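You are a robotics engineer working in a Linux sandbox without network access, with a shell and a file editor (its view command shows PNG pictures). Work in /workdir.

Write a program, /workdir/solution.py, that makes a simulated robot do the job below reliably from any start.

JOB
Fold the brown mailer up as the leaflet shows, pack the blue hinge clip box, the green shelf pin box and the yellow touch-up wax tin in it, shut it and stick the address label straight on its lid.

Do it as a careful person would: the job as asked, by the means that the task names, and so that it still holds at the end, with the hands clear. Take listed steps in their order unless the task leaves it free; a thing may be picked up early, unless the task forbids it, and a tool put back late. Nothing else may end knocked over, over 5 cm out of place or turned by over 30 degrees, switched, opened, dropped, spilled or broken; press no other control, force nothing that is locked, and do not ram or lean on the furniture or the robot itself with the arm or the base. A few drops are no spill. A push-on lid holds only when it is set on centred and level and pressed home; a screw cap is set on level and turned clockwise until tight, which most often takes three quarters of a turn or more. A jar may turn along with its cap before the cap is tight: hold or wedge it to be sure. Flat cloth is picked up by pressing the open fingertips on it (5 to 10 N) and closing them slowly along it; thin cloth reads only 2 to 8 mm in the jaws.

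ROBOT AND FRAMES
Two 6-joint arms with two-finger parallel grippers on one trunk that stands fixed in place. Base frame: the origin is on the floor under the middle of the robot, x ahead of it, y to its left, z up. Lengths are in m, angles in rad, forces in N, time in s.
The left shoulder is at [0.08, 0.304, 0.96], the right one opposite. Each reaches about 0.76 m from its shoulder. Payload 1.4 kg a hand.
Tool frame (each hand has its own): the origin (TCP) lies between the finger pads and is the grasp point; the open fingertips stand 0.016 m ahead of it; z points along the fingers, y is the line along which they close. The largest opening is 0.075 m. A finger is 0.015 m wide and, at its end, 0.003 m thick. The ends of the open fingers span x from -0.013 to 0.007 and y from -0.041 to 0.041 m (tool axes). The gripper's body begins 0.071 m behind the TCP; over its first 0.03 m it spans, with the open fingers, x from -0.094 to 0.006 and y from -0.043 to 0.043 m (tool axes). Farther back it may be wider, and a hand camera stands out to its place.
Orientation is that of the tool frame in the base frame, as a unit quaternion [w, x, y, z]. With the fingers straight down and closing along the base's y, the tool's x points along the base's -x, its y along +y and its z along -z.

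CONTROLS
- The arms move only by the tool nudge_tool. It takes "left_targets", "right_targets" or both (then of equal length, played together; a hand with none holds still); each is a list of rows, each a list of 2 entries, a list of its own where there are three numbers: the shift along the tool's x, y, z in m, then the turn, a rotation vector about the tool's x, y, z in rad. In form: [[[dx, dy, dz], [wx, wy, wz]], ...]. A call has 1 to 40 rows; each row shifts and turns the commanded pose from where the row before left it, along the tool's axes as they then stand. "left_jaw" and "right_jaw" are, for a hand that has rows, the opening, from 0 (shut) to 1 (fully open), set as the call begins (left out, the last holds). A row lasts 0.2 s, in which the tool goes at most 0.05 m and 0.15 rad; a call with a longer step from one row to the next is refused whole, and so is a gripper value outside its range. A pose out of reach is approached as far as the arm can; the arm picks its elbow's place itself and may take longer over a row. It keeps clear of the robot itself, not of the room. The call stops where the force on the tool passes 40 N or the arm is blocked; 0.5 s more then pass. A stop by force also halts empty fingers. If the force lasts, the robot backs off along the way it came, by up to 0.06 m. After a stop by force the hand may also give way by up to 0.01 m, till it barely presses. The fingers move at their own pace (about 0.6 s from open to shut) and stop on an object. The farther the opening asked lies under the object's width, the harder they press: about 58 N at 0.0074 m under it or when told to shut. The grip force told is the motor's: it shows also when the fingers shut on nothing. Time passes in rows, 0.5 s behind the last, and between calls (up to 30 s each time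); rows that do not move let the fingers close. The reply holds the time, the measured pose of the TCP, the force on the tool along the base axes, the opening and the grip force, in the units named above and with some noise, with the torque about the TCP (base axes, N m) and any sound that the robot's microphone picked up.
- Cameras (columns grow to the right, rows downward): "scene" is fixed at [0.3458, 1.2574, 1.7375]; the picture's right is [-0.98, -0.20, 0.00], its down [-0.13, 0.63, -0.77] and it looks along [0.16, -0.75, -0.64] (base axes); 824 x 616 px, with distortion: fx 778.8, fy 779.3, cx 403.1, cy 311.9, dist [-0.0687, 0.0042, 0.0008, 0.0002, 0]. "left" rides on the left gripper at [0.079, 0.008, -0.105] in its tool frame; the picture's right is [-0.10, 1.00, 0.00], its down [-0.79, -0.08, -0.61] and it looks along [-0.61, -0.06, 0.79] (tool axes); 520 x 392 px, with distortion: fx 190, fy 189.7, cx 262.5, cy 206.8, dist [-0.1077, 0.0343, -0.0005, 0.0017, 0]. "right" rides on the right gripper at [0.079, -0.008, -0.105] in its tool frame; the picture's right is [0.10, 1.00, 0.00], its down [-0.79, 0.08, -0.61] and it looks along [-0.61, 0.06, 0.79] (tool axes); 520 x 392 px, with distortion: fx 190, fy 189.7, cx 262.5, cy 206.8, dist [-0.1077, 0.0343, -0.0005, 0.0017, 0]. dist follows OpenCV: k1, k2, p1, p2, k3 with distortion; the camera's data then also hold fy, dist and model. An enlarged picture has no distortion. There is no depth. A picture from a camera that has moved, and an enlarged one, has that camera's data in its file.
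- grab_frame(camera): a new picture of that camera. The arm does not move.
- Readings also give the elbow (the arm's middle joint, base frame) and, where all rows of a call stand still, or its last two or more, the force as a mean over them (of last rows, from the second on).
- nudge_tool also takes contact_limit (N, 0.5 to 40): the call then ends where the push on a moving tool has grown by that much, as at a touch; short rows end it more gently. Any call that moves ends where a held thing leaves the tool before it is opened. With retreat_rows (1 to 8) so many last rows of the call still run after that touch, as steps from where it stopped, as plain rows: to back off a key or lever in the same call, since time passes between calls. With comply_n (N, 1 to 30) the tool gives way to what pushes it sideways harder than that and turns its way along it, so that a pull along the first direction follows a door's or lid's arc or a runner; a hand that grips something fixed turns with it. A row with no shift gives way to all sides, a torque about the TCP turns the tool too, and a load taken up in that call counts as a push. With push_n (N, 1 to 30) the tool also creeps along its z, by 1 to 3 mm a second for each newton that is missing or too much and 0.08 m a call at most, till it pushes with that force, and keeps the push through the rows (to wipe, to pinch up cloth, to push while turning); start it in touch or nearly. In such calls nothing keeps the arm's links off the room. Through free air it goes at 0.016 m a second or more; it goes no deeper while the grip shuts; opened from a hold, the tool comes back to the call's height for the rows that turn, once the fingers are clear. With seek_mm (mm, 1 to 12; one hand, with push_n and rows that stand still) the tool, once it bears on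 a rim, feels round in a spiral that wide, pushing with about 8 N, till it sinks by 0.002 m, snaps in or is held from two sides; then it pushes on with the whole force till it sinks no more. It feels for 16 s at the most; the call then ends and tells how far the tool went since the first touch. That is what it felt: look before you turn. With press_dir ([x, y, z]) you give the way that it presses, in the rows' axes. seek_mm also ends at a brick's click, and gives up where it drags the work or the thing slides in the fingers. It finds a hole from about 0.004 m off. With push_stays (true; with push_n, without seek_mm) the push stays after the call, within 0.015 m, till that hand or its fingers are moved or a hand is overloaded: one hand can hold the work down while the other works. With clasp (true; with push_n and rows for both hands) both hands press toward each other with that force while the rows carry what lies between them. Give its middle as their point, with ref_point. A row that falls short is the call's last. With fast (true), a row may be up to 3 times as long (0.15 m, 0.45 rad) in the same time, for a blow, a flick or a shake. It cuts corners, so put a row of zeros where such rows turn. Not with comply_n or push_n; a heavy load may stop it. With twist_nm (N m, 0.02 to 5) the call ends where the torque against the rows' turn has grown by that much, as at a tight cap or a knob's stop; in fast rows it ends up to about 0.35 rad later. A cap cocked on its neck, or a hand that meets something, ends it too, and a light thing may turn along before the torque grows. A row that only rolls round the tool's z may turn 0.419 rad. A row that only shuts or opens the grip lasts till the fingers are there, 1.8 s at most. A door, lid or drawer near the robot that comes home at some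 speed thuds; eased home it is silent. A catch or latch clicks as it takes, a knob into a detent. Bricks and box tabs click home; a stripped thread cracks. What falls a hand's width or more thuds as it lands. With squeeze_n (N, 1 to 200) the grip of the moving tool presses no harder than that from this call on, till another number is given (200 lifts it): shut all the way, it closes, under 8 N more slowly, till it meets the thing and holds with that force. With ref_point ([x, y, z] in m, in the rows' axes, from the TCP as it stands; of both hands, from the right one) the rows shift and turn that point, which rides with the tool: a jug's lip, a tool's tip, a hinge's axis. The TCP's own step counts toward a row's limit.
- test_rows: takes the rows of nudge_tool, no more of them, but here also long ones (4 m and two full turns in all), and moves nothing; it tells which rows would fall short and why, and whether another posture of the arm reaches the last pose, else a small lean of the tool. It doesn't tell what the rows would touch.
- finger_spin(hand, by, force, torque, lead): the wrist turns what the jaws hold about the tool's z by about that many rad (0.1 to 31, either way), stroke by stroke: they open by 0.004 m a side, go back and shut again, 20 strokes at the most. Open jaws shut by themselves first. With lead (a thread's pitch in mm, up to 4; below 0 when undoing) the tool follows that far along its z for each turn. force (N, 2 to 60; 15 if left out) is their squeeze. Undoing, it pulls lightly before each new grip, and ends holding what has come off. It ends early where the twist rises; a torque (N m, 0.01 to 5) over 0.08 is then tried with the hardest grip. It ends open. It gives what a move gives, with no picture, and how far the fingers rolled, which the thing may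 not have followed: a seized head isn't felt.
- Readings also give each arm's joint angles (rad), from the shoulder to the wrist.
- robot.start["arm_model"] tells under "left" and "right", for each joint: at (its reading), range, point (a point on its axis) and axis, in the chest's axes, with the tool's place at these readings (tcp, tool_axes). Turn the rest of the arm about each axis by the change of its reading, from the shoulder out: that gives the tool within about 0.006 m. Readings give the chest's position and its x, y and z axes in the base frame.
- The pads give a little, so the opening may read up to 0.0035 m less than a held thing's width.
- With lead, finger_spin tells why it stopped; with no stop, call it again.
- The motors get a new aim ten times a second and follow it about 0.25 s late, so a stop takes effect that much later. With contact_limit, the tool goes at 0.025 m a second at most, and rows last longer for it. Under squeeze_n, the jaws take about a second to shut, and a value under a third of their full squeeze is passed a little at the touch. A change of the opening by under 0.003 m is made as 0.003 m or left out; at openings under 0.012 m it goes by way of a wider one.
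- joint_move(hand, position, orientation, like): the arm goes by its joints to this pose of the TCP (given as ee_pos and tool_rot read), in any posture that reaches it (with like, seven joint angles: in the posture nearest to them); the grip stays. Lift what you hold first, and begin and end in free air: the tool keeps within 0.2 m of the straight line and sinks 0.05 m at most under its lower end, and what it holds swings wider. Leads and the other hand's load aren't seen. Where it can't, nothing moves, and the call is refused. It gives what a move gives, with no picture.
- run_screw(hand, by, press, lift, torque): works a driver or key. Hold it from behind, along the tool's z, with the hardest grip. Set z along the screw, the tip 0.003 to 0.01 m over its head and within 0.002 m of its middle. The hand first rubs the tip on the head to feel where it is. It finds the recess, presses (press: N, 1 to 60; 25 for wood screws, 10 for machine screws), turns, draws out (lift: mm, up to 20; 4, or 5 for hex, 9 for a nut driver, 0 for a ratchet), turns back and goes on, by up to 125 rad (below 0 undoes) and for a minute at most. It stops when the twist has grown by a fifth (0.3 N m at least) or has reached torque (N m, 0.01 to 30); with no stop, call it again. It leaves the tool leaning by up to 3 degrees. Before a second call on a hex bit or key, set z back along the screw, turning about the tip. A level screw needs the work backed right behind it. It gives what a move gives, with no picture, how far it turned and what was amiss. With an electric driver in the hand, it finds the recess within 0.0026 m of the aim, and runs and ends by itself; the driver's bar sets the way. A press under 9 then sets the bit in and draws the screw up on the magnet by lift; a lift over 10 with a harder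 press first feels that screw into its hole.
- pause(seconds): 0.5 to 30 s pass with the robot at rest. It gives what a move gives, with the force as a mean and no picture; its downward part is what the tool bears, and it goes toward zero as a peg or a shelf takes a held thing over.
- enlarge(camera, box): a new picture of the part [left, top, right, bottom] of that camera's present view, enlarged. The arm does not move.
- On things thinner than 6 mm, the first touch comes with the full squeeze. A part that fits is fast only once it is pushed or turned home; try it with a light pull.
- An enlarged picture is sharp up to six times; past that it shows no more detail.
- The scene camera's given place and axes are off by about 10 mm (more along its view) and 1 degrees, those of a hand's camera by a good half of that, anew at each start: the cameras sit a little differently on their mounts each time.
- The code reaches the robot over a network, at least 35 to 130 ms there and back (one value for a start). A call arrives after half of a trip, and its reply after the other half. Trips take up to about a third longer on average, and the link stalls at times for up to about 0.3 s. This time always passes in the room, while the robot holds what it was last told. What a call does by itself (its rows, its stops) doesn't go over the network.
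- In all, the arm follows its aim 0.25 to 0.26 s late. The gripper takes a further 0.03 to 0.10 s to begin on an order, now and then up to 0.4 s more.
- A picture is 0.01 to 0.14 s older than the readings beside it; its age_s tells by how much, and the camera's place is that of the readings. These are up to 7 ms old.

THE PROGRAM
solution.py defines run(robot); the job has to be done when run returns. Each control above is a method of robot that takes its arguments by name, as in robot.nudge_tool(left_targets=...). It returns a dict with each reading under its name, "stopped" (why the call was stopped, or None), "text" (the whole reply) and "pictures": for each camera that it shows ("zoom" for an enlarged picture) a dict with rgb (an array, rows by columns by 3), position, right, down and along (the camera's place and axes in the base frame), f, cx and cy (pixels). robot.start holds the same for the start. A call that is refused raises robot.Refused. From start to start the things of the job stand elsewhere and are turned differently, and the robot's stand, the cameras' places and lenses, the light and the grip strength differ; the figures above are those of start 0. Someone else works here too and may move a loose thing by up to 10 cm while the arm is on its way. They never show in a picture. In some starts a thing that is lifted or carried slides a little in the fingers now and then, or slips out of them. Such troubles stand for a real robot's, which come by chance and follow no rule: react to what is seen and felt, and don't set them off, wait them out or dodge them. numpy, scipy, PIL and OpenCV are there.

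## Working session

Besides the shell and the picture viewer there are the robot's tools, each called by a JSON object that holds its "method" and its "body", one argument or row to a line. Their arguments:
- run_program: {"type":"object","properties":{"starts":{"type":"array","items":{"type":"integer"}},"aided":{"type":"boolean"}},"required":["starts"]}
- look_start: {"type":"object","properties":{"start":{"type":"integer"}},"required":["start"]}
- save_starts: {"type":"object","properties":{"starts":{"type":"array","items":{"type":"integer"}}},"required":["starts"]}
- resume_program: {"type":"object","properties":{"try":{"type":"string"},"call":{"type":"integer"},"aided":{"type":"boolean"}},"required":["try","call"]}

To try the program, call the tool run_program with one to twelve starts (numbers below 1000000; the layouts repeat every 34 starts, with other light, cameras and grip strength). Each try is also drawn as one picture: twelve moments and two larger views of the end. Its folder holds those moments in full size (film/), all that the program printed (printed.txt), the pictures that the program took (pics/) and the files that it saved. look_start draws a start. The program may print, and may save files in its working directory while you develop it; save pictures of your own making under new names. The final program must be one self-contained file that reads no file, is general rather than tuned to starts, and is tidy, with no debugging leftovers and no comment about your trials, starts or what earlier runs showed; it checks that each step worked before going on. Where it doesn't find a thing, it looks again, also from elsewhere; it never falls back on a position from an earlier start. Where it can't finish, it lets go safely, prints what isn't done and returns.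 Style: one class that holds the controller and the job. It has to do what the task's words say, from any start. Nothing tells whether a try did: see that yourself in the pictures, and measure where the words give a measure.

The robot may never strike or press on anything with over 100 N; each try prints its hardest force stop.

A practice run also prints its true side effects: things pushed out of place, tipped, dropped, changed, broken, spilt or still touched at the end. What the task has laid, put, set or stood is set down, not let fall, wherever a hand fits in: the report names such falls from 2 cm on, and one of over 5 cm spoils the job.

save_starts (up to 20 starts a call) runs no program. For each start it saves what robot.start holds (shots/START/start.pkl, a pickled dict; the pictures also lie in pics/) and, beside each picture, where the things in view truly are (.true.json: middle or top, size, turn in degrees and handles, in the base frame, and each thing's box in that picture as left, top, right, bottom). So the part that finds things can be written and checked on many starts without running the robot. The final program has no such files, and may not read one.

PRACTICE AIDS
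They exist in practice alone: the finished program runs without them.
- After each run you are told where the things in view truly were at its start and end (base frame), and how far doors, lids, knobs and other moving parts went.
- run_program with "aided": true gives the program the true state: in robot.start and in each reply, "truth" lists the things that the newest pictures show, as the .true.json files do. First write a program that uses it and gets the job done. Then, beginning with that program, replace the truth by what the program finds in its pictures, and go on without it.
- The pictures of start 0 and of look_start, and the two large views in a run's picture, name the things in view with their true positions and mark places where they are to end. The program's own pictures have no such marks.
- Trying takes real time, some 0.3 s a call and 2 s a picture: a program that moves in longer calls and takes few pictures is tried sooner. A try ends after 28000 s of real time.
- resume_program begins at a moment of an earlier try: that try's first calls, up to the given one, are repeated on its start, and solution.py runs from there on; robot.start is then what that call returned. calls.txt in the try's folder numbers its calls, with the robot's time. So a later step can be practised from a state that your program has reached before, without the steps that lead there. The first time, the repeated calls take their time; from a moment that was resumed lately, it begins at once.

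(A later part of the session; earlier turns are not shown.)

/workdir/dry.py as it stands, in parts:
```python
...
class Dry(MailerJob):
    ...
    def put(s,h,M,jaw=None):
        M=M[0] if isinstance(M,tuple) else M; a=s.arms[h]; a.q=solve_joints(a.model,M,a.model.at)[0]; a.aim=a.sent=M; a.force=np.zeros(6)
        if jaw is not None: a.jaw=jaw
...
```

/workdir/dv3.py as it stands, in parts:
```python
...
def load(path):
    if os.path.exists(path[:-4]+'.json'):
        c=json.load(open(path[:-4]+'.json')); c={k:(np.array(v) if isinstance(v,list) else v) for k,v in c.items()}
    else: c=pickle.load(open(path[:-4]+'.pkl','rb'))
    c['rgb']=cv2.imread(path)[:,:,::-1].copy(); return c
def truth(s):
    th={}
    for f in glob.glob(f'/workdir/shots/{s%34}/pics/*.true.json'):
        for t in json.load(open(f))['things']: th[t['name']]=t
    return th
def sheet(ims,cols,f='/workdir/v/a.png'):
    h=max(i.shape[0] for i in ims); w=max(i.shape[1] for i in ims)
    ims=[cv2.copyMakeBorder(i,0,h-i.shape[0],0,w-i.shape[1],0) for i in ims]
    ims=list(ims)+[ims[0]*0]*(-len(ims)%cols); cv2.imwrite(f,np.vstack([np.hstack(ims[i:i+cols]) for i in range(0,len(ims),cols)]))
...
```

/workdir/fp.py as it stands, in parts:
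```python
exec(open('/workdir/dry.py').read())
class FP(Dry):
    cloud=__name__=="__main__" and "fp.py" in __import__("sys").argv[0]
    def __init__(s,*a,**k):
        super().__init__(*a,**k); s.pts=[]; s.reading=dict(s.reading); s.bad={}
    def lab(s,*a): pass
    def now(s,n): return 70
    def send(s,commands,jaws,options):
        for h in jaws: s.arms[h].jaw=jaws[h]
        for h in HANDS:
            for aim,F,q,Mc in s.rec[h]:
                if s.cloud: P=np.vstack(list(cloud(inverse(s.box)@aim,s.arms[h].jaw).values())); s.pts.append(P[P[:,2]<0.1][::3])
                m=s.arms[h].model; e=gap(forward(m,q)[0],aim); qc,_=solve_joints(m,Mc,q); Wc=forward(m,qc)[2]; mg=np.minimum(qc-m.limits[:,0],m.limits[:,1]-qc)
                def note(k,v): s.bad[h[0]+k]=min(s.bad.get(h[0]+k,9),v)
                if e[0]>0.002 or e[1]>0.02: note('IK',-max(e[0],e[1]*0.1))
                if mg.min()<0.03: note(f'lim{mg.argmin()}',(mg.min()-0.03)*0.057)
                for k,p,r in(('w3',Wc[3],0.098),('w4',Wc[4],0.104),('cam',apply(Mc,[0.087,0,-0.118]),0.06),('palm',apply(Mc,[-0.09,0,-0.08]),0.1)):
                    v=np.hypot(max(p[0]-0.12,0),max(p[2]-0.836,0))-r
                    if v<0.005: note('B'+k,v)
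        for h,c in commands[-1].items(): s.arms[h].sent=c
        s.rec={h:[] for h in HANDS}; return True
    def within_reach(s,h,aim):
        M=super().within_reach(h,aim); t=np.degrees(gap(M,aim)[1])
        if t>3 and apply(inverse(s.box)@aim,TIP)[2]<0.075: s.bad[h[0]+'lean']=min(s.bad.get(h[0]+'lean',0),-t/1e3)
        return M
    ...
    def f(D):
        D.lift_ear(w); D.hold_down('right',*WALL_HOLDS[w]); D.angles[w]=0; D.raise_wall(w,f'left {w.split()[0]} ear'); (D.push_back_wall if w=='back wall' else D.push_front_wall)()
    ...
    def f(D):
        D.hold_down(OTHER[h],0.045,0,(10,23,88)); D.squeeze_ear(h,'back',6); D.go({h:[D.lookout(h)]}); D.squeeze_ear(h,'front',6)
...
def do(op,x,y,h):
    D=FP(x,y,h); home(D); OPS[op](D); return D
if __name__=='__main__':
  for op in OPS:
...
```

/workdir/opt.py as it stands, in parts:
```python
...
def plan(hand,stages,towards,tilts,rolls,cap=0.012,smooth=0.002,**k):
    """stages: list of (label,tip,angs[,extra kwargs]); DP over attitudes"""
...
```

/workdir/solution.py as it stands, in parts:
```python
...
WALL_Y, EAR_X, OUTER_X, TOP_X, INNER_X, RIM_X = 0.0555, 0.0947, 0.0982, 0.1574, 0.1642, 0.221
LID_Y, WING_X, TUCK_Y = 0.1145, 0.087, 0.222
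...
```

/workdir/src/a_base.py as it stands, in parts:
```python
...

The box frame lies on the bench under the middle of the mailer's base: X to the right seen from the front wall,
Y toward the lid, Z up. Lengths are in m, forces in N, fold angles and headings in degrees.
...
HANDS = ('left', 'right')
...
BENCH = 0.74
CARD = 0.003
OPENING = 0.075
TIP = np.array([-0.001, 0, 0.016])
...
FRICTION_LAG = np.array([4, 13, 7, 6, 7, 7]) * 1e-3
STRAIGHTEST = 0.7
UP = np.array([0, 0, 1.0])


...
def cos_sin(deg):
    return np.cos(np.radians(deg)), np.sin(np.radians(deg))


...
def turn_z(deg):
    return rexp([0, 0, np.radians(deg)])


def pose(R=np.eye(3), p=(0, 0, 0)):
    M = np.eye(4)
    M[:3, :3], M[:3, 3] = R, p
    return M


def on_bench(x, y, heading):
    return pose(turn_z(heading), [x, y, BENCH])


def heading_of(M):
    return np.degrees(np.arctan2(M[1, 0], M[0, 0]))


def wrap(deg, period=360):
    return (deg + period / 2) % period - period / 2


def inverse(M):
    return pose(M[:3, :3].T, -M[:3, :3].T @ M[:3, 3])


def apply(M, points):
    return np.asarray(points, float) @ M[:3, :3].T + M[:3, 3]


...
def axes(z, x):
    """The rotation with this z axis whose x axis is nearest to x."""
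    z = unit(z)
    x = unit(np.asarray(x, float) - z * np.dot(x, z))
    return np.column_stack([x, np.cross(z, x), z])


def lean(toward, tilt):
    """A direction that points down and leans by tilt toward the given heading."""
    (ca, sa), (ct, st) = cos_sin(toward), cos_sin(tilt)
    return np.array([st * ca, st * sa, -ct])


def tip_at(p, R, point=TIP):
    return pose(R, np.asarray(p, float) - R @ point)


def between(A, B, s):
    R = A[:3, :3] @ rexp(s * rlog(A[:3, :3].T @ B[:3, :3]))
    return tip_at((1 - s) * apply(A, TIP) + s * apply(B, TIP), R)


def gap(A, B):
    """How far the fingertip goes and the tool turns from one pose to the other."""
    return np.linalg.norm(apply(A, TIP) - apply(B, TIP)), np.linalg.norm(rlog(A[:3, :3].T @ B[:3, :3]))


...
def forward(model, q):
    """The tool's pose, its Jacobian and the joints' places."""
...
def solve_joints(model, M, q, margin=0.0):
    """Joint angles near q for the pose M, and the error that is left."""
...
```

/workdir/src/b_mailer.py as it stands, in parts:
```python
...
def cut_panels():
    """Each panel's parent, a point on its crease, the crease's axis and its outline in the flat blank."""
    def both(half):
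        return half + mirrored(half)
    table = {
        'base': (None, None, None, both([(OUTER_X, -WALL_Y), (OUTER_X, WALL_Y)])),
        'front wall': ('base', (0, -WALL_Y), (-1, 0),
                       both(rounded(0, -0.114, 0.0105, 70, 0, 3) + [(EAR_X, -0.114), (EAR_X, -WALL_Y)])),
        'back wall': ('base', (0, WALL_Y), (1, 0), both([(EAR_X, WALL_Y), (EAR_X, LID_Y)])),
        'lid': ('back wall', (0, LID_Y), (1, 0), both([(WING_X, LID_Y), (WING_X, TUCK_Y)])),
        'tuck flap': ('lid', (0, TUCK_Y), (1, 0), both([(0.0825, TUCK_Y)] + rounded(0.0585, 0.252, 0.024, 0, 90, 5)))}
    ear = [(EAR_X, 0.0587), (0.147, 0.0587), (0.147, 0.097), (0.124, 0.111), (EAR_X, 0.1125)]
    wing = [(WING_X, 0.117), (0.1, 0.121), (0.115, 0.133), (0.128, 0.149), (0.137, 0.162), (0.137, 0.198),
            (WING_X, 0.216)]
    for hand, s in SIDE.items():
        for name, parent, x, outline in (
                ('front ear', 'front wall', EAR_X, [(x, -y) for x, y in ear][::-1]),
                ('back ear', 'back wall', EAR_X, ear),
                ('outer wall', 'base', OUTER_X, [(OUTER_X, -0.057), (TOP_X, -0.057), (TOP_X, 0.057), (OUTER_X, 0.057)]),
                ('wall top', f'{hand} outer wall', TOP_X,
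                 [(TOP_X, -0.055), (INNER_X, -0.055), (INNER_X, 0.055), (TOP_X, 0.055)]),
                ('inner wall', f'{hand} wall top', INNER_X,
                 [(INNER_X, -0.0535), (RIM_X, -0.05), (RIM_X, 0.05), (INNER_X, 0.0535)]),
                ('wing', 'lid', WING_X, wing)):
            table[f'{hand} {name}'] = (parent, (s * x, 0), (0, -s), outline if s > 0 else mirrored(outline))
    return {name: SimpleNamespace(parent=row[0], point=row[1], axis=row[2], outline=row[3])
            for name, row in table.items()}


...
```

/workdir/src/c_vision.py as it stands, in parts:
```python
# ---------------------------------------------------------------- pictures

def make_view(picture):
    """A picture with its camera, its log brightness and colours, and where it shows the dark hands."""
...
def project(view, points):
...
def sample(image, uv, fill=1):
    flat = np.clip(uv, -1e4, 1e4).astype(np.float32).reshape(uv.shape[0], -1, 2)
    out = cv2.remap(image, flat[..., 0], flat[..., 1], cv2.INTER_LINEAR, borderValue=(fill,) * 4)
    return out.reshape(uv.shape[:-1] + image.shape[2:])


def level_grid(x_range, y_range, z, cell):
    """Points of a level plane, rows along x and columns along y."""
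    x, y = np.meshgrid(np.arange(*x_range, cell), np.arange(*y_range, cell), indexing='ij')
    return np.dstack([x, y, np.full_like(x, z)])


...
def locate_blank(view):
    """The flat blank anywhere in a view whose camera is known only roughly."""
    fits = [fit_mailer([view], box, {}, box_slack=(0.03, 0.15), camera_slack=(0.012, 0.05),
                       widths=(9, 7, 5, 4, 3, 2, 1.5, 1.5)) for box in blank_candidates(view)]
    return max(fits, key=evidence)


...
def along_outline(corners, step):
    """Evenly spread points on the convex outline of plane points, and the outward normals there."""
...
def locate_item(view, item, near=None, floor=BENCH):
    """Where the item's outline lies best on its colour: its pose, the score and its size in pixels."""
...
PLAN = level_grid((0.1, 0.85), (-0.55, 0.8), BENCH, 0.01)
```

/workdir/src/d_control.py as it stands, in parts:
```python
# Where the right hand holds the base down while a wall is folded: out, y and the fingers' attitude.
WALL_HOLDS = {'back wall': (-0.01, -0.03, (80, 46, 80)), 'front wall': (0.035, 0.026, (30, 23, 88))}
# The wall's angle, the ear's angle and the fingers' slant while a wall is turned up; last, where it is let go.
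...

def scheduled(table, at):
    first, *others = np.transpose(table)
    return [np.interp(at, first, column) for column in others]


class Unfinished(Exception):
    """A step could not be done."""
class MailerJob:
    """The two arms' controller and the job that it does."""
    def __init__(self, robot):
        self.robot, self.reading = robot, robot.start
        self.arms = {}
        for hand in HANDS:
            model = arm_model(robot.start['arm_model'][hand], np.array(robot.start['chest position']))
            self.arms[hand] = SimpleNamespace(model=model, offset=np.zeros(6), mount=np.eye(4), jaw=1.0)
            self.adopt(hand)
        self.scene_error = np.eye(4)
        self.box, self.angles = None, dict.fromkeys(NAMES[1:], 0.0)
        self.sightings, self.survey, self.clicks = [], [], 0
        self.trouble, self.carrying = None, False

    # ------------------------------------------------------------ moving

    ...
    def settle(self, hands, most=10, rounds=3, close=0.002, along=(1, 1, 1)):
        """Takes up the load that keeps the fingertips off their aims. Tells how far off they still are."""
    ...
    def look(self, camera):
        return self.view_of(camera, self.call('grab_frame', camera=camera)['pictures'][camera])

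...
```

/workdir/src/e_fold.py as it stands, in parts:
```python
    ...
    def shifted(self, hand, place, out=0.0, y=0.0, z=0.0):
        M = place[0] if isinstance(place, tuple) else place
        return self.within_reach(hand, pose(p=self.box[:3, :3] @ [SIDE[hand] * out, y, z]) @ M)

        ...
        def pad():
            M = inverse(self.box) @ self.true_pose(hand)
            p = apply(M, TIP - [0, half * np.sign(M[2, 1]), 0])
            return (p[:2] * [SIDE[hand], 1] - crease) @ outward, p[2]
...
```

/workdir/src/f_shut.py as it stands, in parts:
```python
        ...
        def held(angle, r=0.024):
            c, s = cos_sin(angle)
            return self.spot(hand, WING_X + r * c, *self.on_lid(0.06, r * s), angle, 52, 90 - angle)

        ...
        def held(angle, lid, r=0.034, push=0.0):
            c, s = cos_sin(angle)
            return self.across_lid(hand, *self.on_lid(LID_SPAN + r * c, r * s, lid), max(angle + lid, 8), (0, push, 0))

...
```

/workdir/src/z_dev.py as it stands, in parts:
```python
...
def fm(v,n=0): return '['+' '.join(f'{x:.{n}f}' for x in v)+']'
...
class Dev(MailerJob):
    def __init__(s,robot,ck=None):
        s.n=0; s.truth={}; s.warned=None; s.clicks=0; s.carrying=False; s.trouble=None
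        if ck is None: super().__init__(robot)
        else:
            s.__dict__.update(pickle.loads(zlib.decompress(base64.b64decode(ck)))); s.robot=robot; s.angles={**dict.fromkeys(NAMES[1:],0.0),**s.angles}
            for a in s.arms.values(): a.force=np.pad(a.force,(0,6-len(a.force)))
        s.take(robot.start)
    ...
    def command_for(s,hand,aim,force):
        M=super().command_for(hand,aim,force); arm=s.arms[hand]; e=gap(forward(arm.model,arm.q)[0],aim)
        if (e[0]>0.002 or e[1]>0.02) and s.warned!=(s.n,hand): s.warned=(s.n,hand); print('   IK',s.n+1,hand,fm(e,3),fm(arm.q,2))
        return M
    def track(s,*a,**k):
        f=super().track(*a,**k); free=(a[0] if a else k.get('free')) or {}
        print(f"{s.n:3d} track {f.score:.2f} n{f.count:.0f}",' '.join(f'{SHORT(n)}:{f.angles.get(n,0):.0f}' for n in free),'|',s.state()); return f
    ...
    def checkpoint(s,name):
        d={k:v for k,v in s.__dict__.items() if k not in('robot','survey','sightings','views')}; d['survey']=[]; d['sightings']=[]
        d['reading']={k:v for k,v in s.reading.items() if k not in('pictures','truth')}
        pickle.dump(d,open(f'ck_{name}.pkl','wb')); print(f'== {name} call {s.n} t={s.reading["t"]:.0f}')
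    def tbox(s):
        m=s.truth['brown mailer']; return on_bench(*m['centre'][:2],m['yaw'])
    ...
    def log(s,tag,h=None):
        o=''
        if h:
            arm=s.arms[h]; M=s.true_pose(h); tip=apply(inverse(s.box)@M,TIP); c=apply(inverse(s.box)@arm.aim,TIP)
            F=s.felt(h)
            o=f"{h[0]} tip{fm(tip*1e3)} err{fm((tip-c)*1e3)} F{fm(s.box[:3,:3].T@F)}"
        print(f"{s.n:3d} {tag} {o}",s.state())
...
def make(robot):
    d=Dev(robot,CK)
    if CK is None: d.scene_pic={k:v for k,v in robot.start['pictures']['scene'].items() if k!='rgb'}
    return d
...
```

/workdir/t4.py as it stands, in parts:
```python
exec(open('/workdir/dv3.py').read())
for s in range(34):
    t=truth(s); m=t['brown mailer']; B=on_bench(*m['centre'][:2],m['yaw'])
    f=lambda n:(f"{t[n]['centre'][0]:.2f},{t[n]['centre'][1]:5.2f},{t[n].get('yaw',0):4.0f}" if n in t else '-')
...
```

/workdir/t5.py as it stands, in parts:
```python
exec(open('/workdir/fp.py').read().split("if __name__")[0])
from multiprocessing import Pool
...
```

```bash
cd /workdir && cat > t7.py <<'E'
exec(open('/workdir/fp.py').read().split("if __name__==")[0].replace('cloud=__name__=="__main__" and','cloud=False and')+'') if False else exec(open('/workdir/fp.py').read().rsplit("if __name__==",1)[0])
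import sys
def go(s,paths,speed=0,jaws=None,still=0,**o):
    for h,path in paths.items():
        for w in path:
            M,F=w if isinstance(w,tuple) else (w,[]); F=np.pad(F,(0,6-len(F))); arm=s.arms[h]; m=arm.model
            Mc=MailerJob.command_for(s,h,M,F); q=arm.q; e=gap(forward(m,q)[0],M)
            if e[0]>0.002 or e[1]>0.02:
                q2,_=solve_joints(m,M,m.at); e2=gap(forward(m,q2)[0],M)
                if e2[1]<e[1]-0.01: arm.q=m.at; Mc=MailerJob.command_for(s,h,M,F); q=arm.q; e=e2
            low=apply(inverse(s.box)@M,TIP)[2]<s.low
            def note(k,v): s.bad[h[0]+k]=max(s.bad.get(h[0]+k,-9),v)
            mg=np.minimum(q-m.limits[:,0],m.limits[:,1]-q)
            if low and (e[0]>0.002 or e[1]>0.02): note(f'J{mg.argmin()}',np.degrees(e[1]))
            qc,_=solve_joints(m,Mc,q); Wc=forward(m,qc)[2]
            for k,p,r in(('w3',Wc[3],0.098),('w4',Wc[4],0.104),('cam',apply(Mc,[0.087,0,-0.118]),0.06),('palm',apply(Mc,[-0.09,0,-0.08]),0.1)):
                v=np.hypot(max(p[0]-0.12,0),max(p[2]-0.836,0))-r
                if v<0.002: note(k,-v*1e3)
    return True
def wr(s,h,aim):
    M=MailerJob.within_reach(s,h,aim); t=np.degrees(gap(M,aim)[1])
    if t>3 and apply(inverse(s.box)@aim,TIP)[2]<s.low: s.bad[h[0]+'L']=max(s.bad.get(h[0]+'L',0),t)
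    return M
FP.go=go; FP.within_reach=wr; FP.low=0.068
def table(op,poses,hs):
    FP.low=0.068 if op!='shut' else 0.22
    for x,y in poses:
        print(f'{op} {x:.2f} {y:5.2f}',' | '.join(f"{h}: "+' '.join(f'{k}={v:.0f}' for k,v in do(op,x,y,h).bad.items()) for h in hs))
if __name__=='__main__':
    P=[(0.42,0),(0.42,0.08),(0.42,0.16),(0.45,0.16),(0.42,0.24)]
    for op in ('back','front','lears','rears'): table(op,P,(-100,-90,-80,-70))
    print(np.degrees(FP().arms['left'].model.limits).round())
E
export OMP_NUM_THREADS=1 OPENBLAS_NUM_THREADS=1; time python3 t7.py
```

```text
back 0.42  0.00 -100: lL=40 lJ3=11 | -90: lL=13 | -80:  | -70: 
back 0.42  0.08 -100: lL=44 lJ3=20 lJ5=7 | -90: rL=6 lJ3=9 lL=26 | -80: rL=9 | -70: rL=13
back 0.42  0.16 -100: rL=12 lL=52 lJ3=26 lJ5=19 | -90: rL=16 lL=35 lJ5=10 lJ3=19 | -80: rL=20 lJ3=1 lL=17 | -70: rL=26
back 0.45  0.16 -100: rL=17 lL=58 lJ3=25 lJ5=20 | -90: rL=23 lL=44 lJ3=22 lJ5=9 | -80: rL=26 lJ3=14 lL=26 | -70: rL=30
back 0.42  0.24 -100: rL=27 lL=55 rw3=6 lJ3=24 lJ5=32 | -90: rL=32 rw3=0 lL=45 lJ3=29 lJ5=22 | -80: rL=34 lL=34 lJ5=14 lJ3=32 | -70: rL=41 lJ5=4 lJ3=2 lL=17
front 0.42  0.00 -100:  | -90:  | -80: lJ5=12 | -70: lJ5=31
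front 0.42  0.08 -100:  | -90:  | -80:  | -70: lJ5=8
front 0.42  0.16 -100:  | -90:  | -80:  | -70: 
front 0.45  0.16 -100: rL=3 lL=7 | -90:  | -80: rL=5 | -70: rL=7
front 0.42  0.24 -100: rL=16 lL=9 lJ3=2 | -90: rL=15 | -80: rL=15 | -70: rL=17
lears 0.42  0.00 -100:  | -90:  | -80:  | -70: lJ5=12
lears 0.42  0.08 -100: lL=9 | -90:  | -80:  | -70: 
lears 0.42  0.16 -100: lL=17 | -90:  | -80:  | -70: 
lears 0.45  0.16 -100: lL=24 | -90: lL=9 | -80:  | -70: rL=7
lears 0.42  0.24 -100: rL=7 lL=26 | -90: rL=8 lL=12 | -80: rL=11 | -70: rL=16
rears 0.42  0.00 -100:  | -90:  | -80:  | -70: rL=20
rears 0.42  0.08 -100: rJ5=9 | -90:  | -80:  | -70: rL=22
rears 0.42  0.16 -100: rJ5=20 | -90: rJ5=5 | -80:  | -70: rL=27
rears 0.45  0.16 -100: rJ5=17 | -90: rJ5=3 | -80: rL=13 | -70: rL=41
rears 0.42  0.24 -100: rJ5=28 | -90: rJ5=14 | -80: rL=11 rJ5=1 | -70: rL=49
[[-148.  173.]
 [ -88.  118.]
 [   2.  175.]
 [ -88.   88.]
 [   2.  178.]
 [-118.  118.]]
real	0m24.175s
user	0m23.890s
sys	0m0.115s
```

```bash
cd /workdir
cat > t8.py <<'E'
exec(open('/workdir/dv3.py').read())
ims=[]
for s in (5,31,29,26,9,10,0,18):
    st=pickle.load(open(f'shots/{s}/start.pkl','rb')); t=truth(s); m=t['brown mailer']; B=on_bench(*m['centre'][:2],m['yaw'])
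    vs=[make_view(p) for p in st['pictures'].values()]
    v=make_view(st['pictures']['scene']); f=locate_blank(v); v.pose=B@inverse(f.box)@f.poses[0]
    G=level_grid((0.1,0.85),(-0.55,0.8),BENCH,0.003); im=sample(v.rgb,project(v,G),0)[::-1,::-1,::-1].copy()
    for x in (0.3,0.4): cv2.line(im,(0,int((0.85-x)/0.003)),(450,int((0.85-x)/0.003)),(0,0,255),1)
    cv2.putText(im,str(s),(2,14),0,0.5,(0,0,255),1); ims.append(im)
sheet(ims,3)
E
python3 t8.py
```

```text
(no output)
```

View /workdir/v/a.png

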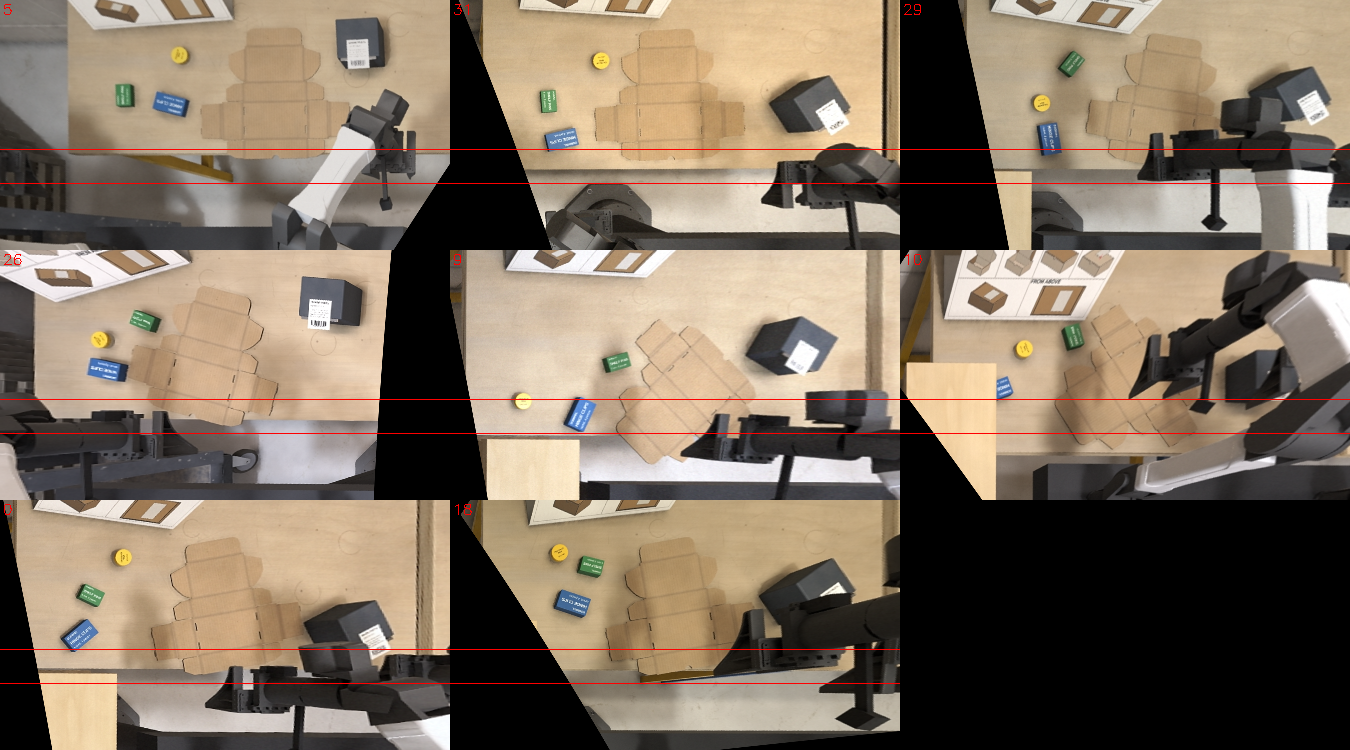

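```bash
cd /workdir && cat > src/c_zplan.py <<'E'


# ---------------------------------------------------------------- room on the bench

# Patches of the box frame (X from, X to, Y from, Y to) that the card or a low hand takes up.
BLANK = ((-RIM_X, RIM_X, -0.057, 0.057), (-0.147, 0.147, -0.114, 0.2), (-WING_X, WING_X, 0.2, 0.276))
OPEN_SIDES = ((-RIM_X, RIM_X, -0.065, 0.065),)
ONE_SIDE_OPEN = ((-RIM_X, 0.1, -0.065, 0.065),)
WALL_WORK = ((-0.3, 0, -0.16, 0.2), (0, 0.19, -0.12, 0.04))
RIGHT_WORK = ((0, 0.31, -0.16, 0.16), (0, 0.365, -0.18, 0.08))
LEFT_WORK = ((-0.31, 0, -0.09, 0.05), (0, 0.16, -0.2, 0.1))


def outline_of(M, size):
    corners = [(sx * size[0] / 2, sy * size[1] / 2) for sx in (-1, 1) for sy in (-1, 1)]
    return apply(M, np.pad(along_outline(corners, 48)[0], ((0, 0), (0, 1))))


def stages_of(route, count=12):
    return [between(a, b, u) for a, b in zip(route, route[1:]) for u in np.linspace(0, 1, count)] or route


def distances(points, boxes, patches):
    """How far each point lies from the nearest of the patches, with the box at any of these poses."""
    local, patches = np.array([apply(inverse(box), points)[:, :2] for box in boxes]), np.array(patches)[:, None, None]
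    return np.linalg.norm(np.maximum(0, np.maximum(patches[..., ::2] - local, local - patches[..., 1::2])), axis=3).min((0, 1))


def plan_places(start, label, label_turn):
    """Where the mailer is to lie for its walls, its right side and the rest, and its way to the first of these."""
    feeder = np.r_[outline_of(label @ pose(p=[0, FEEDER_BEHIND, 0]), FEEDER), outline_of(label, LABEL)]
    nearest = start[0, 3] - 0.04

    def first_clear(routes, patches, room=0.015):
        return max(routes, key=lambda route: min(room, distances(feeder, stages_of(route), patches).min()))

    def place(x, heading, rate, least, most, patches):
        return first_clear([[on_bench(max(x, nearest), y, heading + rate * y)] for y in np.arange(least, most, 0.01)], patches)[0]
    walls = place(0.415, -84, 55, -0.02, 0.21, BLANK + WALL_WORK)
    right = place(0.42, -90, 25, walls[1, 3], 0.28, RIGHT_WORK)
    rest = place(0.44, label_turn, 0, -0.02, 0.15, LEFT_WORK)
    detours = [pose(p=[0, y, 0]) @ walls for y in np.arange(0, 0.1, 0.01)]
    routes = [[start, walls]] + [[start, pose(start[:3, :3], via[:3, 3]), via, walls] for via in detours]
    route = first_clear(routes, BLANK, min(0.012, distances(feeder, [start], BLANK).min() - 0.002))
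    return SimpleNamespace(route=route, walls=walls, right=right, rest=rest)


def room_left(points, plan):
    """How far each point lies from all that the plan takes up."""
    return np.min([distances(points, stages_of(route), patches) for route, patches in (
        (plan.route, BLANK), ([plan.walls], WALL_WORK), ([plan.walls, plan.right], OPEN_SIDES),
        ([plan.right, plan.rest], ONE_SIDE_OPEN), ([plan.rest], LEFT_WORK))], 0)
E
cat > t8.py <<'E'
exec(open('/workdir/dv3.py').read()); exec(open('/workdir/src/c_zplan.py').read())
tot=0
for s in range(34):
    t=truth(s); m=t['brown mailer']; B=on_bench(*m['centre'][:2],m['yaw']); l=t['address label']; L=on_bench(*l['centre'][:2],l['yaw'])
    az=np.degrees(np.arctan2(L[1,3]+0.3,L[0,3]-0.06)); rel=l['yaw']+90-az
    p=plan_places(B,L,-88 if rel<=30 else -70); F=np.r_[outline_of(L@pose(p=[0,FEEDER_BEHIND,0]),FEEDER),outline_of(L,LABEL)]
    f=lambda M:f'{M[0,3]:.2f},{M[1,3]:5.2f},{heading_of(M):.0f}'
    c=lambda r,z:f'{distances(F,stages_of(r),z).min()*1e3:3.0f}'
    r=[room_left(apply(on_bench(*t[i.name]['centre'][:2],t[i.name]['yaw']),i.corners),p).min() for i in ITEMS]; tot+=sum(x<0.008 for x in r)
    print(f'{s:2d}',len(p.route),f(p.route[-2]) if len(p.route)>2 else '',c([B],BLANK),c(p.route,BLANK),'A',f(p.walls),c([p.walls],BLANK+WALL_WORK),'B',f(p.right),c([p.right],RIGHT_WORK),c([p.walls,p.right],OPEN_SIDES),'C',f(p.rest),f'rel{rel:4.0f}',' '.join(f'{x*1e3:3.0f}' for x in r))
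print(tot)
E
time python3 t8.py
```

```text
 0 2    6   6 A 0.41, 0.13,-77  24 B 0.42, 0.27,-83  16  24 C 0.44, 0.07,-88 rel  13  19  36  95
 1 2  110  22 A 0.41, 0.03,-82  22 B 0.42, 0.18,-86  19  20 C 0.44,-0.02,-88 rel -12  60   0   0
 2 2    0   0 A 0.41, 0.09,-79  18 B 0.42, 0.25,-84  23  15 C 0.44, 0.05,-88 rel  21   0   0   0
 3 4 0.41, 0.03,-82  18  17 A 0.41, 0.03,-82  23 B 0.42, 0.17,-86  19  23 C 0.44,-0.02,-88 rel  21   0   0  55
 4 2  112  65 A 0.42,-0.02,-85  65 B 0.42, 0.08,-88  20  65 C 0.44,-0.02,-88 rel  -5   7  97  58
 5 2   64  64 A 0.45,-0.02,-85  88 B 0.45, 0.06,-88  16  87 C 0.45,-0.02,-88 rel   3   0 103  29
 6 2   62  17 A 0.41, 0.05,-81  17 B 0.42, 0.20,-85  25  16 C 0.44,-0.01,-88 rel -42  24  40   0
 7 2   91  16 A 0.41, 0.10,-78  16 B 0.42, 0.25,-84  21  16 C 0.44, 0.04,-88 rel  24   0   0  53
 8 2   38  22 A 0.41, 0.00,-84  22 B 0.42, 0.16,-86  17  18 C 0.44,-0.02,-70 rel  39  14   0  69
 9 4 0.41, 0.14,-76  21  20 A 0.41, 0.14,-76  20 B 0.42, 0.28,-83   6  20 C 0.44, 0.10,-88 rel -51   0   0  64
10 2   67  17 A 0.43, 0.07,-80  18 B 0.43, 0.22,-84  24  16 C 0.44, 0.01,-88 rel -11  28   0  17
11 2   60  25 A 0.41, 0.08,-80  25 B 0.42, 0.22,-84  18  25 C 0.44, 0.02,-88 rel -13  15   8  76
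12 2   34  22 A 0.41, 0.00,-84  22 B 0.42, 0.14,-86  18  22 C 0.44,-0.02,-88 rel  24   0   0   0
13 4 0.43, 0.01,-83   5   4 A 0.43, 0.01,-83  25 B 0.43, 0.15,-86  15  23 C 0.44,-0.02,-88 rel  19   0   0   0
14 2   82  24 A 0.41, 0.07,-80  24 B 0.42, 0.21,-85  21  24 C 0.44, 0.00,-88 rel -26  63   0 103
15 2  107  23 A 0.41, 0.05,-81  23 B 0.42, 0.19,-85  18  21 C 0.44,-0.02,-88 rel -18  70 108   1
16 2   19  15 A 0.41, 0.04,-82  23 B 0.42, 0.18,-86  18  23 C 0.44,-0.02,-88 rel  14   0   0   0
17 2   59  19 A 0.41, 0.05,-81  19 B 0.42, 0.20,-85  17  18 C 0.44,-0.01,-88 rel -13   0  54   0
18 2   25  17 A 0.41, 0.07,-80  17 B 0.42, 0.24,-84  19  13 C 0.44, 0.05,-88 rel  26   0  43 118
19 4 0.41, 0.10,-80  36  17 A 0.41, 0.08,-80  15 B 0.42, 0.25,-84  15  11 C 0.44, 0.04,-88 rel -59   5   0  49
20 2   80  16 A 0.41, 0.04,-82  16 B 0.42, 0.20,-85  21  15 C 0.44, 0.00,-88 rel  13   0  50  17
21 2   13  13 A 0.41,-0.02,-85  20 B 0.42, 0.12,-87  15  20 C 0.44,-0.02,-88 rel  24  49   0   0
22 2   49  21 A 0.41, 0.10,-78  21 B 0.42, 0.25,-84  23  17 C 0.44, 0.04,-88 rel -41   0   0  86
23 2   53  15 A 0.41, 0.06,-81  15 B 0.42, 0.21,-85  19  15 C 0.44, 0.01,-88 rel -26   0  35  36
24 2   85  62 A 0.41,-0.02,-85  62 B 0.42, 0.09,-88  22  61 C 0.44,-0.02,-88 rel  15   0  50   0
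25 4 0.41, 0.01,-84  14  14 A 0.41, 0.00,-84  21 B 0.42, 0.17,-86  21  16 C 0.44,-0.02,-88 rel -13   0  15   0
26 2  158  25 A 0.42,-0.01,-85  25 B 0.42, 0.13,-87  20  91 C 0.44,-0.02,-88 rel -12   5  21  64
27 2   70  47 A 0.41,-0.02,-85  48 B 0.42, 0.10,-88  23  48 C 0.44,-0.02,-70 rel  50  68  49   0
28 2   43  43 A 0.41,-0.02,-85  67 B 0.42, 0.08,-88  21  67 C 0.44,-0.02,-70 rel  43   0  42   0
29 2   69  41 A 0.43,-0.02,-85  41 B 0.43, 0.11,-87  18  38 C 0.44,-0.02,-70 rel  36   0  13  48
30 2   46  17 A 0.41,-0.02,-85  17 B 0.42, 0.13,-87  24  17 C 0.44,-0.02,-88 rel -12   0  32   5
31 2   77  16 A 0.44, 0.07,-80  16 B 0.44, 0.22,-84  17  16 C 0.44, 0.02,-88 rel  29   0  44  34
32 2   65  46 A 0.41,-0.02,-85  46 B 0.42, 0.11,-87  18  43 C 0.44,-0.02,-88 rel -18  33   0   0
33 2   43  18 A 0.41, 0.14,-76  18 B 0.42, 0.28,-83   2  17 C 0.44, 0.10,-88 rel  10   0  11   0
54
real	0m1.909s
user	0m2.024s
sys	0m0.058s
```

```bash
cd /workdir && cat > src/g_pack.py <<'E'

    # ------------------------------------------------------------ handling the items

    def reachable(self, hand, M):
        """Whether the arm gets to the pose with its wrist, camera and palm clear of the robot's body."""
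        model = self.arms[hand].model
        q, error = solve_joints(model, M, model.at, 0.08)
        places = forward(model, q)[2]
        balls = ((places[3], 0.098), (places[4], 0.104), (apply(M, [0.087, 0, -0.118]), 0.06), (apply(M, [-0.09, 0, -0.08]), 0.1))
        return error < 0.001 and q[2] > STRAIGHTEST and all(
            np.linalg.norm(np.maximum(p[::2] - BODY_CORNER, 0)) > radius + 0.01 for p, radius in balls)

    def bearing(self, hand, M):
        x, y, _ = M[:3, 3] - self.arms[hand].model.points[0]
        return np.degrees(np.arctan2(y, x))

    def overlook(self, hand, x, y, height=0.24):
        """Takes a picture of the bench round this place from well above it."""
        heading = self.bearing(hand, pose(p=[x, y, 0]))
        self.go({hand: [self.within_reach(hand, tip_at([x, y, BENCH + height], axes(-UP, turn_z(heading) @ [-1, 0, 0])))]},
                jaws={hand: 1}, still=2)
        return self.look(hand)

    def sight_item(self, item, views, near=None):
        """Takes up the item's place from the view that shows it best. Tells whether one does."""
        best = max((locate_item(view, item, near) for view in views), key=lambda f: (f.score - 0.4) * min(f.pixels, 50))
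        if best.score > 0.42:
            self.places[item.name] = best.pose
        return best.score > 0.42

    def search_item(self, item):
        for x, y in ITEM_LOOKOUTS:
            if self.sight_item(item, [self.overlook('left', x, y)]):
                return
        raise Unfinished(f'the {item.name} is not to be seen')

    def item_grip(self, place, tilt, up=0.0):
        """The hand's pose to hold an item that lies at this place, with the fingers leant along its length."""
        return place @ tip_at([0.007 * cos_sin(tilt)[1], 0, 0.0065 + up], axes(lean(0, tilt), [-1, 0, 0]))

    def grip_choices(self, item, tilts):
        """The item's place, turned the way that the fingers are to lean, and their tilt, for each grip in reach."""
        place = self.places[item.name]
        bearing = self.bearing('left', place)
        turn = wrap(heading_of(place) - bearing, 180)
        turns = (0, 30, -30, 70, -70) if item.round else (turn, wrap(turn + 180))
        choices = [(on_bench(*place[:2, 3], bearing + turn), tilt) for tilt in tilts for turn in turns]
        return [c for c in choices if all(self.reachable('left', self.item_grip(*c, up)) for up in (0, 0.05))]

    def pick_up(self, item, tilts):
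        """Comes down on the item, looking again on the way, and lifts it. Tells the tilt, or None if it is not held."""
        hand, heights = 'left', [0.09, 0.035]
        for _ in range(6):
            choices = self.grip_choices(item, tilts)
            if not choices:
                return None
            place, tilt = choices[0]
            if not heights:
                break
            if gap(self.arms[hand].aim, self.item_grip(place, tilt, 0.09))[0] > 0.07:
                self.rise(hand, 0.11)
            self.go({hand: [self.within_reach(hand, self.item_grip(place, tilt, heights.pop(0)))]}, jaws={hand: 1}, still=2)
            if not self.sight_item(item, [self.look(hand)], place[:3, 3]):
                self.search_item(item)
            self.ilog(item)
            if np.linalg.norm(self.places[item.name][:3, 3] - place[:3, 3]) > 0.025:
                heights = [0.09, 0.035]
        self.go({hand: [self.item_grip(place, tilt, 0.024)]}, speed=0.08, still=1)
        self.settle([hand], 2, 1, 0.003)
        self.go({hand: [(self.item_grip(place, tilt), self.arms[hand].force)]}, speed=0.06, still=1)
        self.settle([hand], 3, 1)
        self.log('around', hand)
        self.go({}, jaws={hand: 0}, still=7, squeeze_n=12)
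        self.carrying = self.holds(item)
        self.log(f'width {self.reading["left_gripper_width"]}', hand)
        if not self.carrying:
            self.go({}, jaws={hand: 1}, still=3, squeeze_n=200)
        self.go({hand: [self.item_grip(place, tilt, 0.03)]}, speed=0.08)
        return tilt if self.holds(item) else None

    def holds(self, item):
        return -0.006 < self.reading['left_gripper_width'] - item.size[1] < 0.003

    def rise(self, hand, height):
        """Takes the fingertips straight up to this height, if they are lower."""
        lack = BENCH + height - apply(self.arms[hand].aim, TIP)[2]
        if lack > 0.005:
            self.go({hand: [self.shifted(hand, self.arms[hand].aim, z=lack)]})

    def release(self, item, room):
        self.carrying = False
        self.go({}, jaws={'left': (item.size[1] + room) / OPENING}, still=3, squeeze_n=200)

    def free_place(self, item, tilt):
        """The nearest place where the item is in nobody's way and can be gripped for packing."""
        spots = PLAN[cv2.erode(np.uint8(self.wood), cv2.getStructuringElement(cv2.MORPH_ELLIPSE, (13, 13))) > 0]
        spots = spots[(spots[:, 0] > self.plan.route[0][0, 3] - 0.06) & (spots[:, 1] > 0.15)]
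        room = room_left(spots, self.plan) - item.radius
        for other in ITEMS:
            if other is not item and other.name in self.places:
                room = np.minimum(room, np.linalg.norm(spots - self.places[other.name][:3, 3], axis=1) - item.radius - other.radius - 0.01)
        way = np.linalg.norm(spots - self.places[item.name][:3, 3], axis=1)
        for spot in spots[np.argsort(way + 10 * np.maximum(0.02 - room, 0))][:400]:
            place = on_bench(*spot[:2], self.bearing('left', pose(p=spot)))
            if all(self.reachable('left', self.item_grip(place, t, up)) for t in (tilt, 15, 35) for up in (0, 0.06)):
                return place
        raise Unfinished(f'there is no room for the {item.name}')

    def set_aside(self, item):
        """One try to move the item to a free place."""
        hand, tilt = 'left', self.pick_up(item, (25, 35, 12, 45, 0))
        if tilt is not None:
            place = self.free_place(item, tilt)
            if (self.go({hand: [self.item_grip(place, tilt, 0.03)]}, speed=0.15)
                    and self.go({hand: [(self.item_grip(place, tilt), -2 * UP)]}, speed=0.06, still=1)):
                self.places[item.name] = place
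        self.release(item, OPENING)
        self.rise(hand, 0.09)
        if not self.sight_item(item, [self.look(hand)], self.places[item.name][:3, 3]):
            self.search_item(item)
        self.ilog(item)

    def look_in(self):
        hand = 'left'
        self.go({hand: [self.spot(hand, -0.04, -0.012, 0.15, 0, 0, 80)]}, still=2)
        return self.look(hand)

    def put_in(self, item, tilt, first, last, y, heading):
        """Lowers the item that is held into the box at the first X and slides it on to the last."""
        def at(x, back, z, push=0):
            place = self.box @ pose(turn_z(heading), [x, y - back, CARD])
            return self.item_grip(place, tilt, z), -UP * push
        hand = 'left'
        if not self.go({hand: [at(-0.2, 0.03, 0.035), at(-0.17, 0.025, 0.078), at(first, 0.012, 0.078), at(first, 0, 0.068)]}, speed=0.15, still=1):
            return
        self.settle([hand], 2, 2)
        self.log('above', hand); self.look('right'); self.ilog(item)
        bias = self.arms[hand].force[:3] * [1, 1, 0]
        self.go({hand: [(M, force + bias) for M, force in (at(first, 0, 0.01), at(first, 0, 0, 1))]}, speed=0.06, still=1)
        self.log('down', hand)
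        if last > first:
            self.go({hand: [at(last, 0, 0.001)]}, speed=0.04, still=1)
            self.settle([hand], 2.5, 2)
            self.log('slid', hand)
        self.release(item, 0.005)
        self.go({hand: [(at(last, 0, 0.03)[0], self.arms[hand].force * [1, 1, 0, 0, 0, 0]), at(last, 0.005, 0.09)]}, speed=0.08)
E
python3 - <<'E'
import re
p='/workdir/src/a_base.py'; s=open(p).read()
s=s.replace("STRAIGHTEST = 0.7\n","STRAIGHTEST = 0.7\nBODY_CORNER = np.array([0.12, 0.836])\n"); open(p,'w').write(s)
p='/workdir/src/d_control.py'; s=open(p).read()
s=s.replace("\n\n\ndef scheduled","\nITEM_LOOKOUTS = ((0.48, 0.4), (0.4, 0.55), (0.58, 0.3), (0.36, 0.25), (0.42, 0.05))\n\n\ndef scheduled",1)
s=s.replace("self.trouble, self.carrying = None, False\n","self.trouble, self.carrying = None, False\n        self.places, self.label, self.plan, self.wood = {}, None, None, None\n"); open(p,'w').write(s)
p='/workdir/src/z_dev.py'; s=open(p).read()
s=s.replace("s.trouble=None\n","s.trouble=None; s.places={}\n",1)
s+='''
def ilog(d,item):
    t=d.truth.get(item.name); P=d.places.get(item.name)
    if t is None or P is None: return
    print(d.n,item.colour,'true',fm(np.array(t['centre'])*1e3),f"{t['yaw']:.0f} tilt{t.get('tilt',0)} err",fm((P[:2,3]-t['centre'][:2])*1e3),f"{wrap(heading_of(P)-t['yaw'],180):.0f}",'inbox',fm(apply(inverse(d.tbox()),t['centre'])*1e3),f"{wrap(t['yaw']-heading_of(d.tbox()),180):.0f}",'' if t['n']==d.n else 'OLD')
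Dev.ilog=ilog
'''; open(p,'w').write(s)
E
cat > t1.py <<'E'
exec(open('/workdir/dry.py').read())
Dry.lab=Dry.ilog=lambda *a:None
A={f'{h} {k}':v for h in HANDS for k,v in (('outer wall',90),('wall top',81),('inner wall',99),('front ear',90),('back ear',90))}
A.update({'front wall':89,'back wall':89})
for b in ((0.44,-0.02,-88),(0.44,0.1,-88),(0.44,-0.02,-70)):
  D=Dry(*b,A,quiet=True); print(b)
  D.put('right',D.spot('right',0.24,-0.03,0.16,20,22,30))
  for it,a in zip(ITEMS,((35,0.034,0.034,0.005,90),(35,-0.028,-0.005,0.005,90),(18,-0.055,-0.048,0.001,0))):
    D.put('left',D.item_grip(on_bench(0.45,0.45,20),a[0],0.03),it.size[1]/OPENING); print(it.name)
    D.put_in(it,*a); D.look_in()
E
python3 t1.py
```

```text
(0.44, -0.02, -88)
blue hinge clip box
 3 rows4 l[34 9 9] lfin-rwt:2 lfin-riw:2
 5 rows13 l[40 -12 150] lfin-tf:-1
green shelf pin box
11 rows13 l[40 -12 150] lfin-tf:-1
yellow touch-up wax tin
15 rows4 l[-46 1 10] lfin-bw:3 lfin-lid:3
16 rows6 l[-46 -4 100] lfin-lid:3
(0.44, 0.1, -88)
blue hinge clip box
 3 rows4 l[34 9 9] lfin-rwt:2 lfin-riw:2
 5 rows14 l[40 -12 150] lfin-tf:-1 lpal-tf:2
green shelf pin box
11 rows14 l[40 -12 150] lfin-tf:-1 lpal-tf:2
yellow touch-up wax tin
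15 rows4 l[-46 1 10] lfin-bw:3 lfin-lid:3
16 rows6 l[-46 -4 100] lfin-lid:3
(0.44, -0.02, -70)
blue hinge clip box
 3 rows4 l[34 9 9] lfin-rwt:2 lfin-riw:2
 5 rows13 l[40 -12 150] lfin-tf:-1
green shelf pin box
11 rows13 l[40 -12 150] lfin-tf:-1
yellow touch-up wax tin
15 rows4 l[-46 1 10] lfin-bw:3 lfin-lid:3
16 rows6 l[-46 -4 100] lfin-lid:3
```

```bash
cd /workdir && python3 - <<'E'
p='/workdir/src/g_pack.py'; s=open(p).read()
s=s.replace("self.go({hand: [self.spot(hand, -0.04, -0.012, 0.15, 0, 0, 80)]}, still=2)","self.go({hand: [self.spot(hand, -0.015, -0.018, 0.15, 0, 0, 88)]}, jaws={hand: 0}, still=2)"); open(p,'w').write(s)
E
cat > e1.py <<'E'
def run(robot):
    d=make(robot); d.go({'right':[d.spot('right',0.24,-0.03,0.16,20,22,30)]})
    for it in ITEMS: d.search_item(it); d.ilog(it)
    for it,tilts,a in zip(ITEMS,((35,30,40),(35,30,40),(18,22)),((0.033,0.033,0.005,90),(-0.028,-0.005,0.005,90),(-0.055,-0.048,0.0,0))):
        tilt=d.pick_up(it,tilts); print('tilt',tilt)
        if tilt is None: return
        d.put_in(it,tilt,*a); v=d.look_in()
        for i2 in ITEMS[:ITEMS.index(it)+1]:
            f=locate_item(v,i2,d.box[:3,3],BENCH+CARD); print('score',round(f.score,2))
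            if f.pose is not None: d.places[i2.name]=f.pose; d.ilog(i2)
        d.track(cameras=['left'])
    d.checkpoint('packed')
E
./mk e1.py 66 far
```

```text
resume 066_start32 call 332
```

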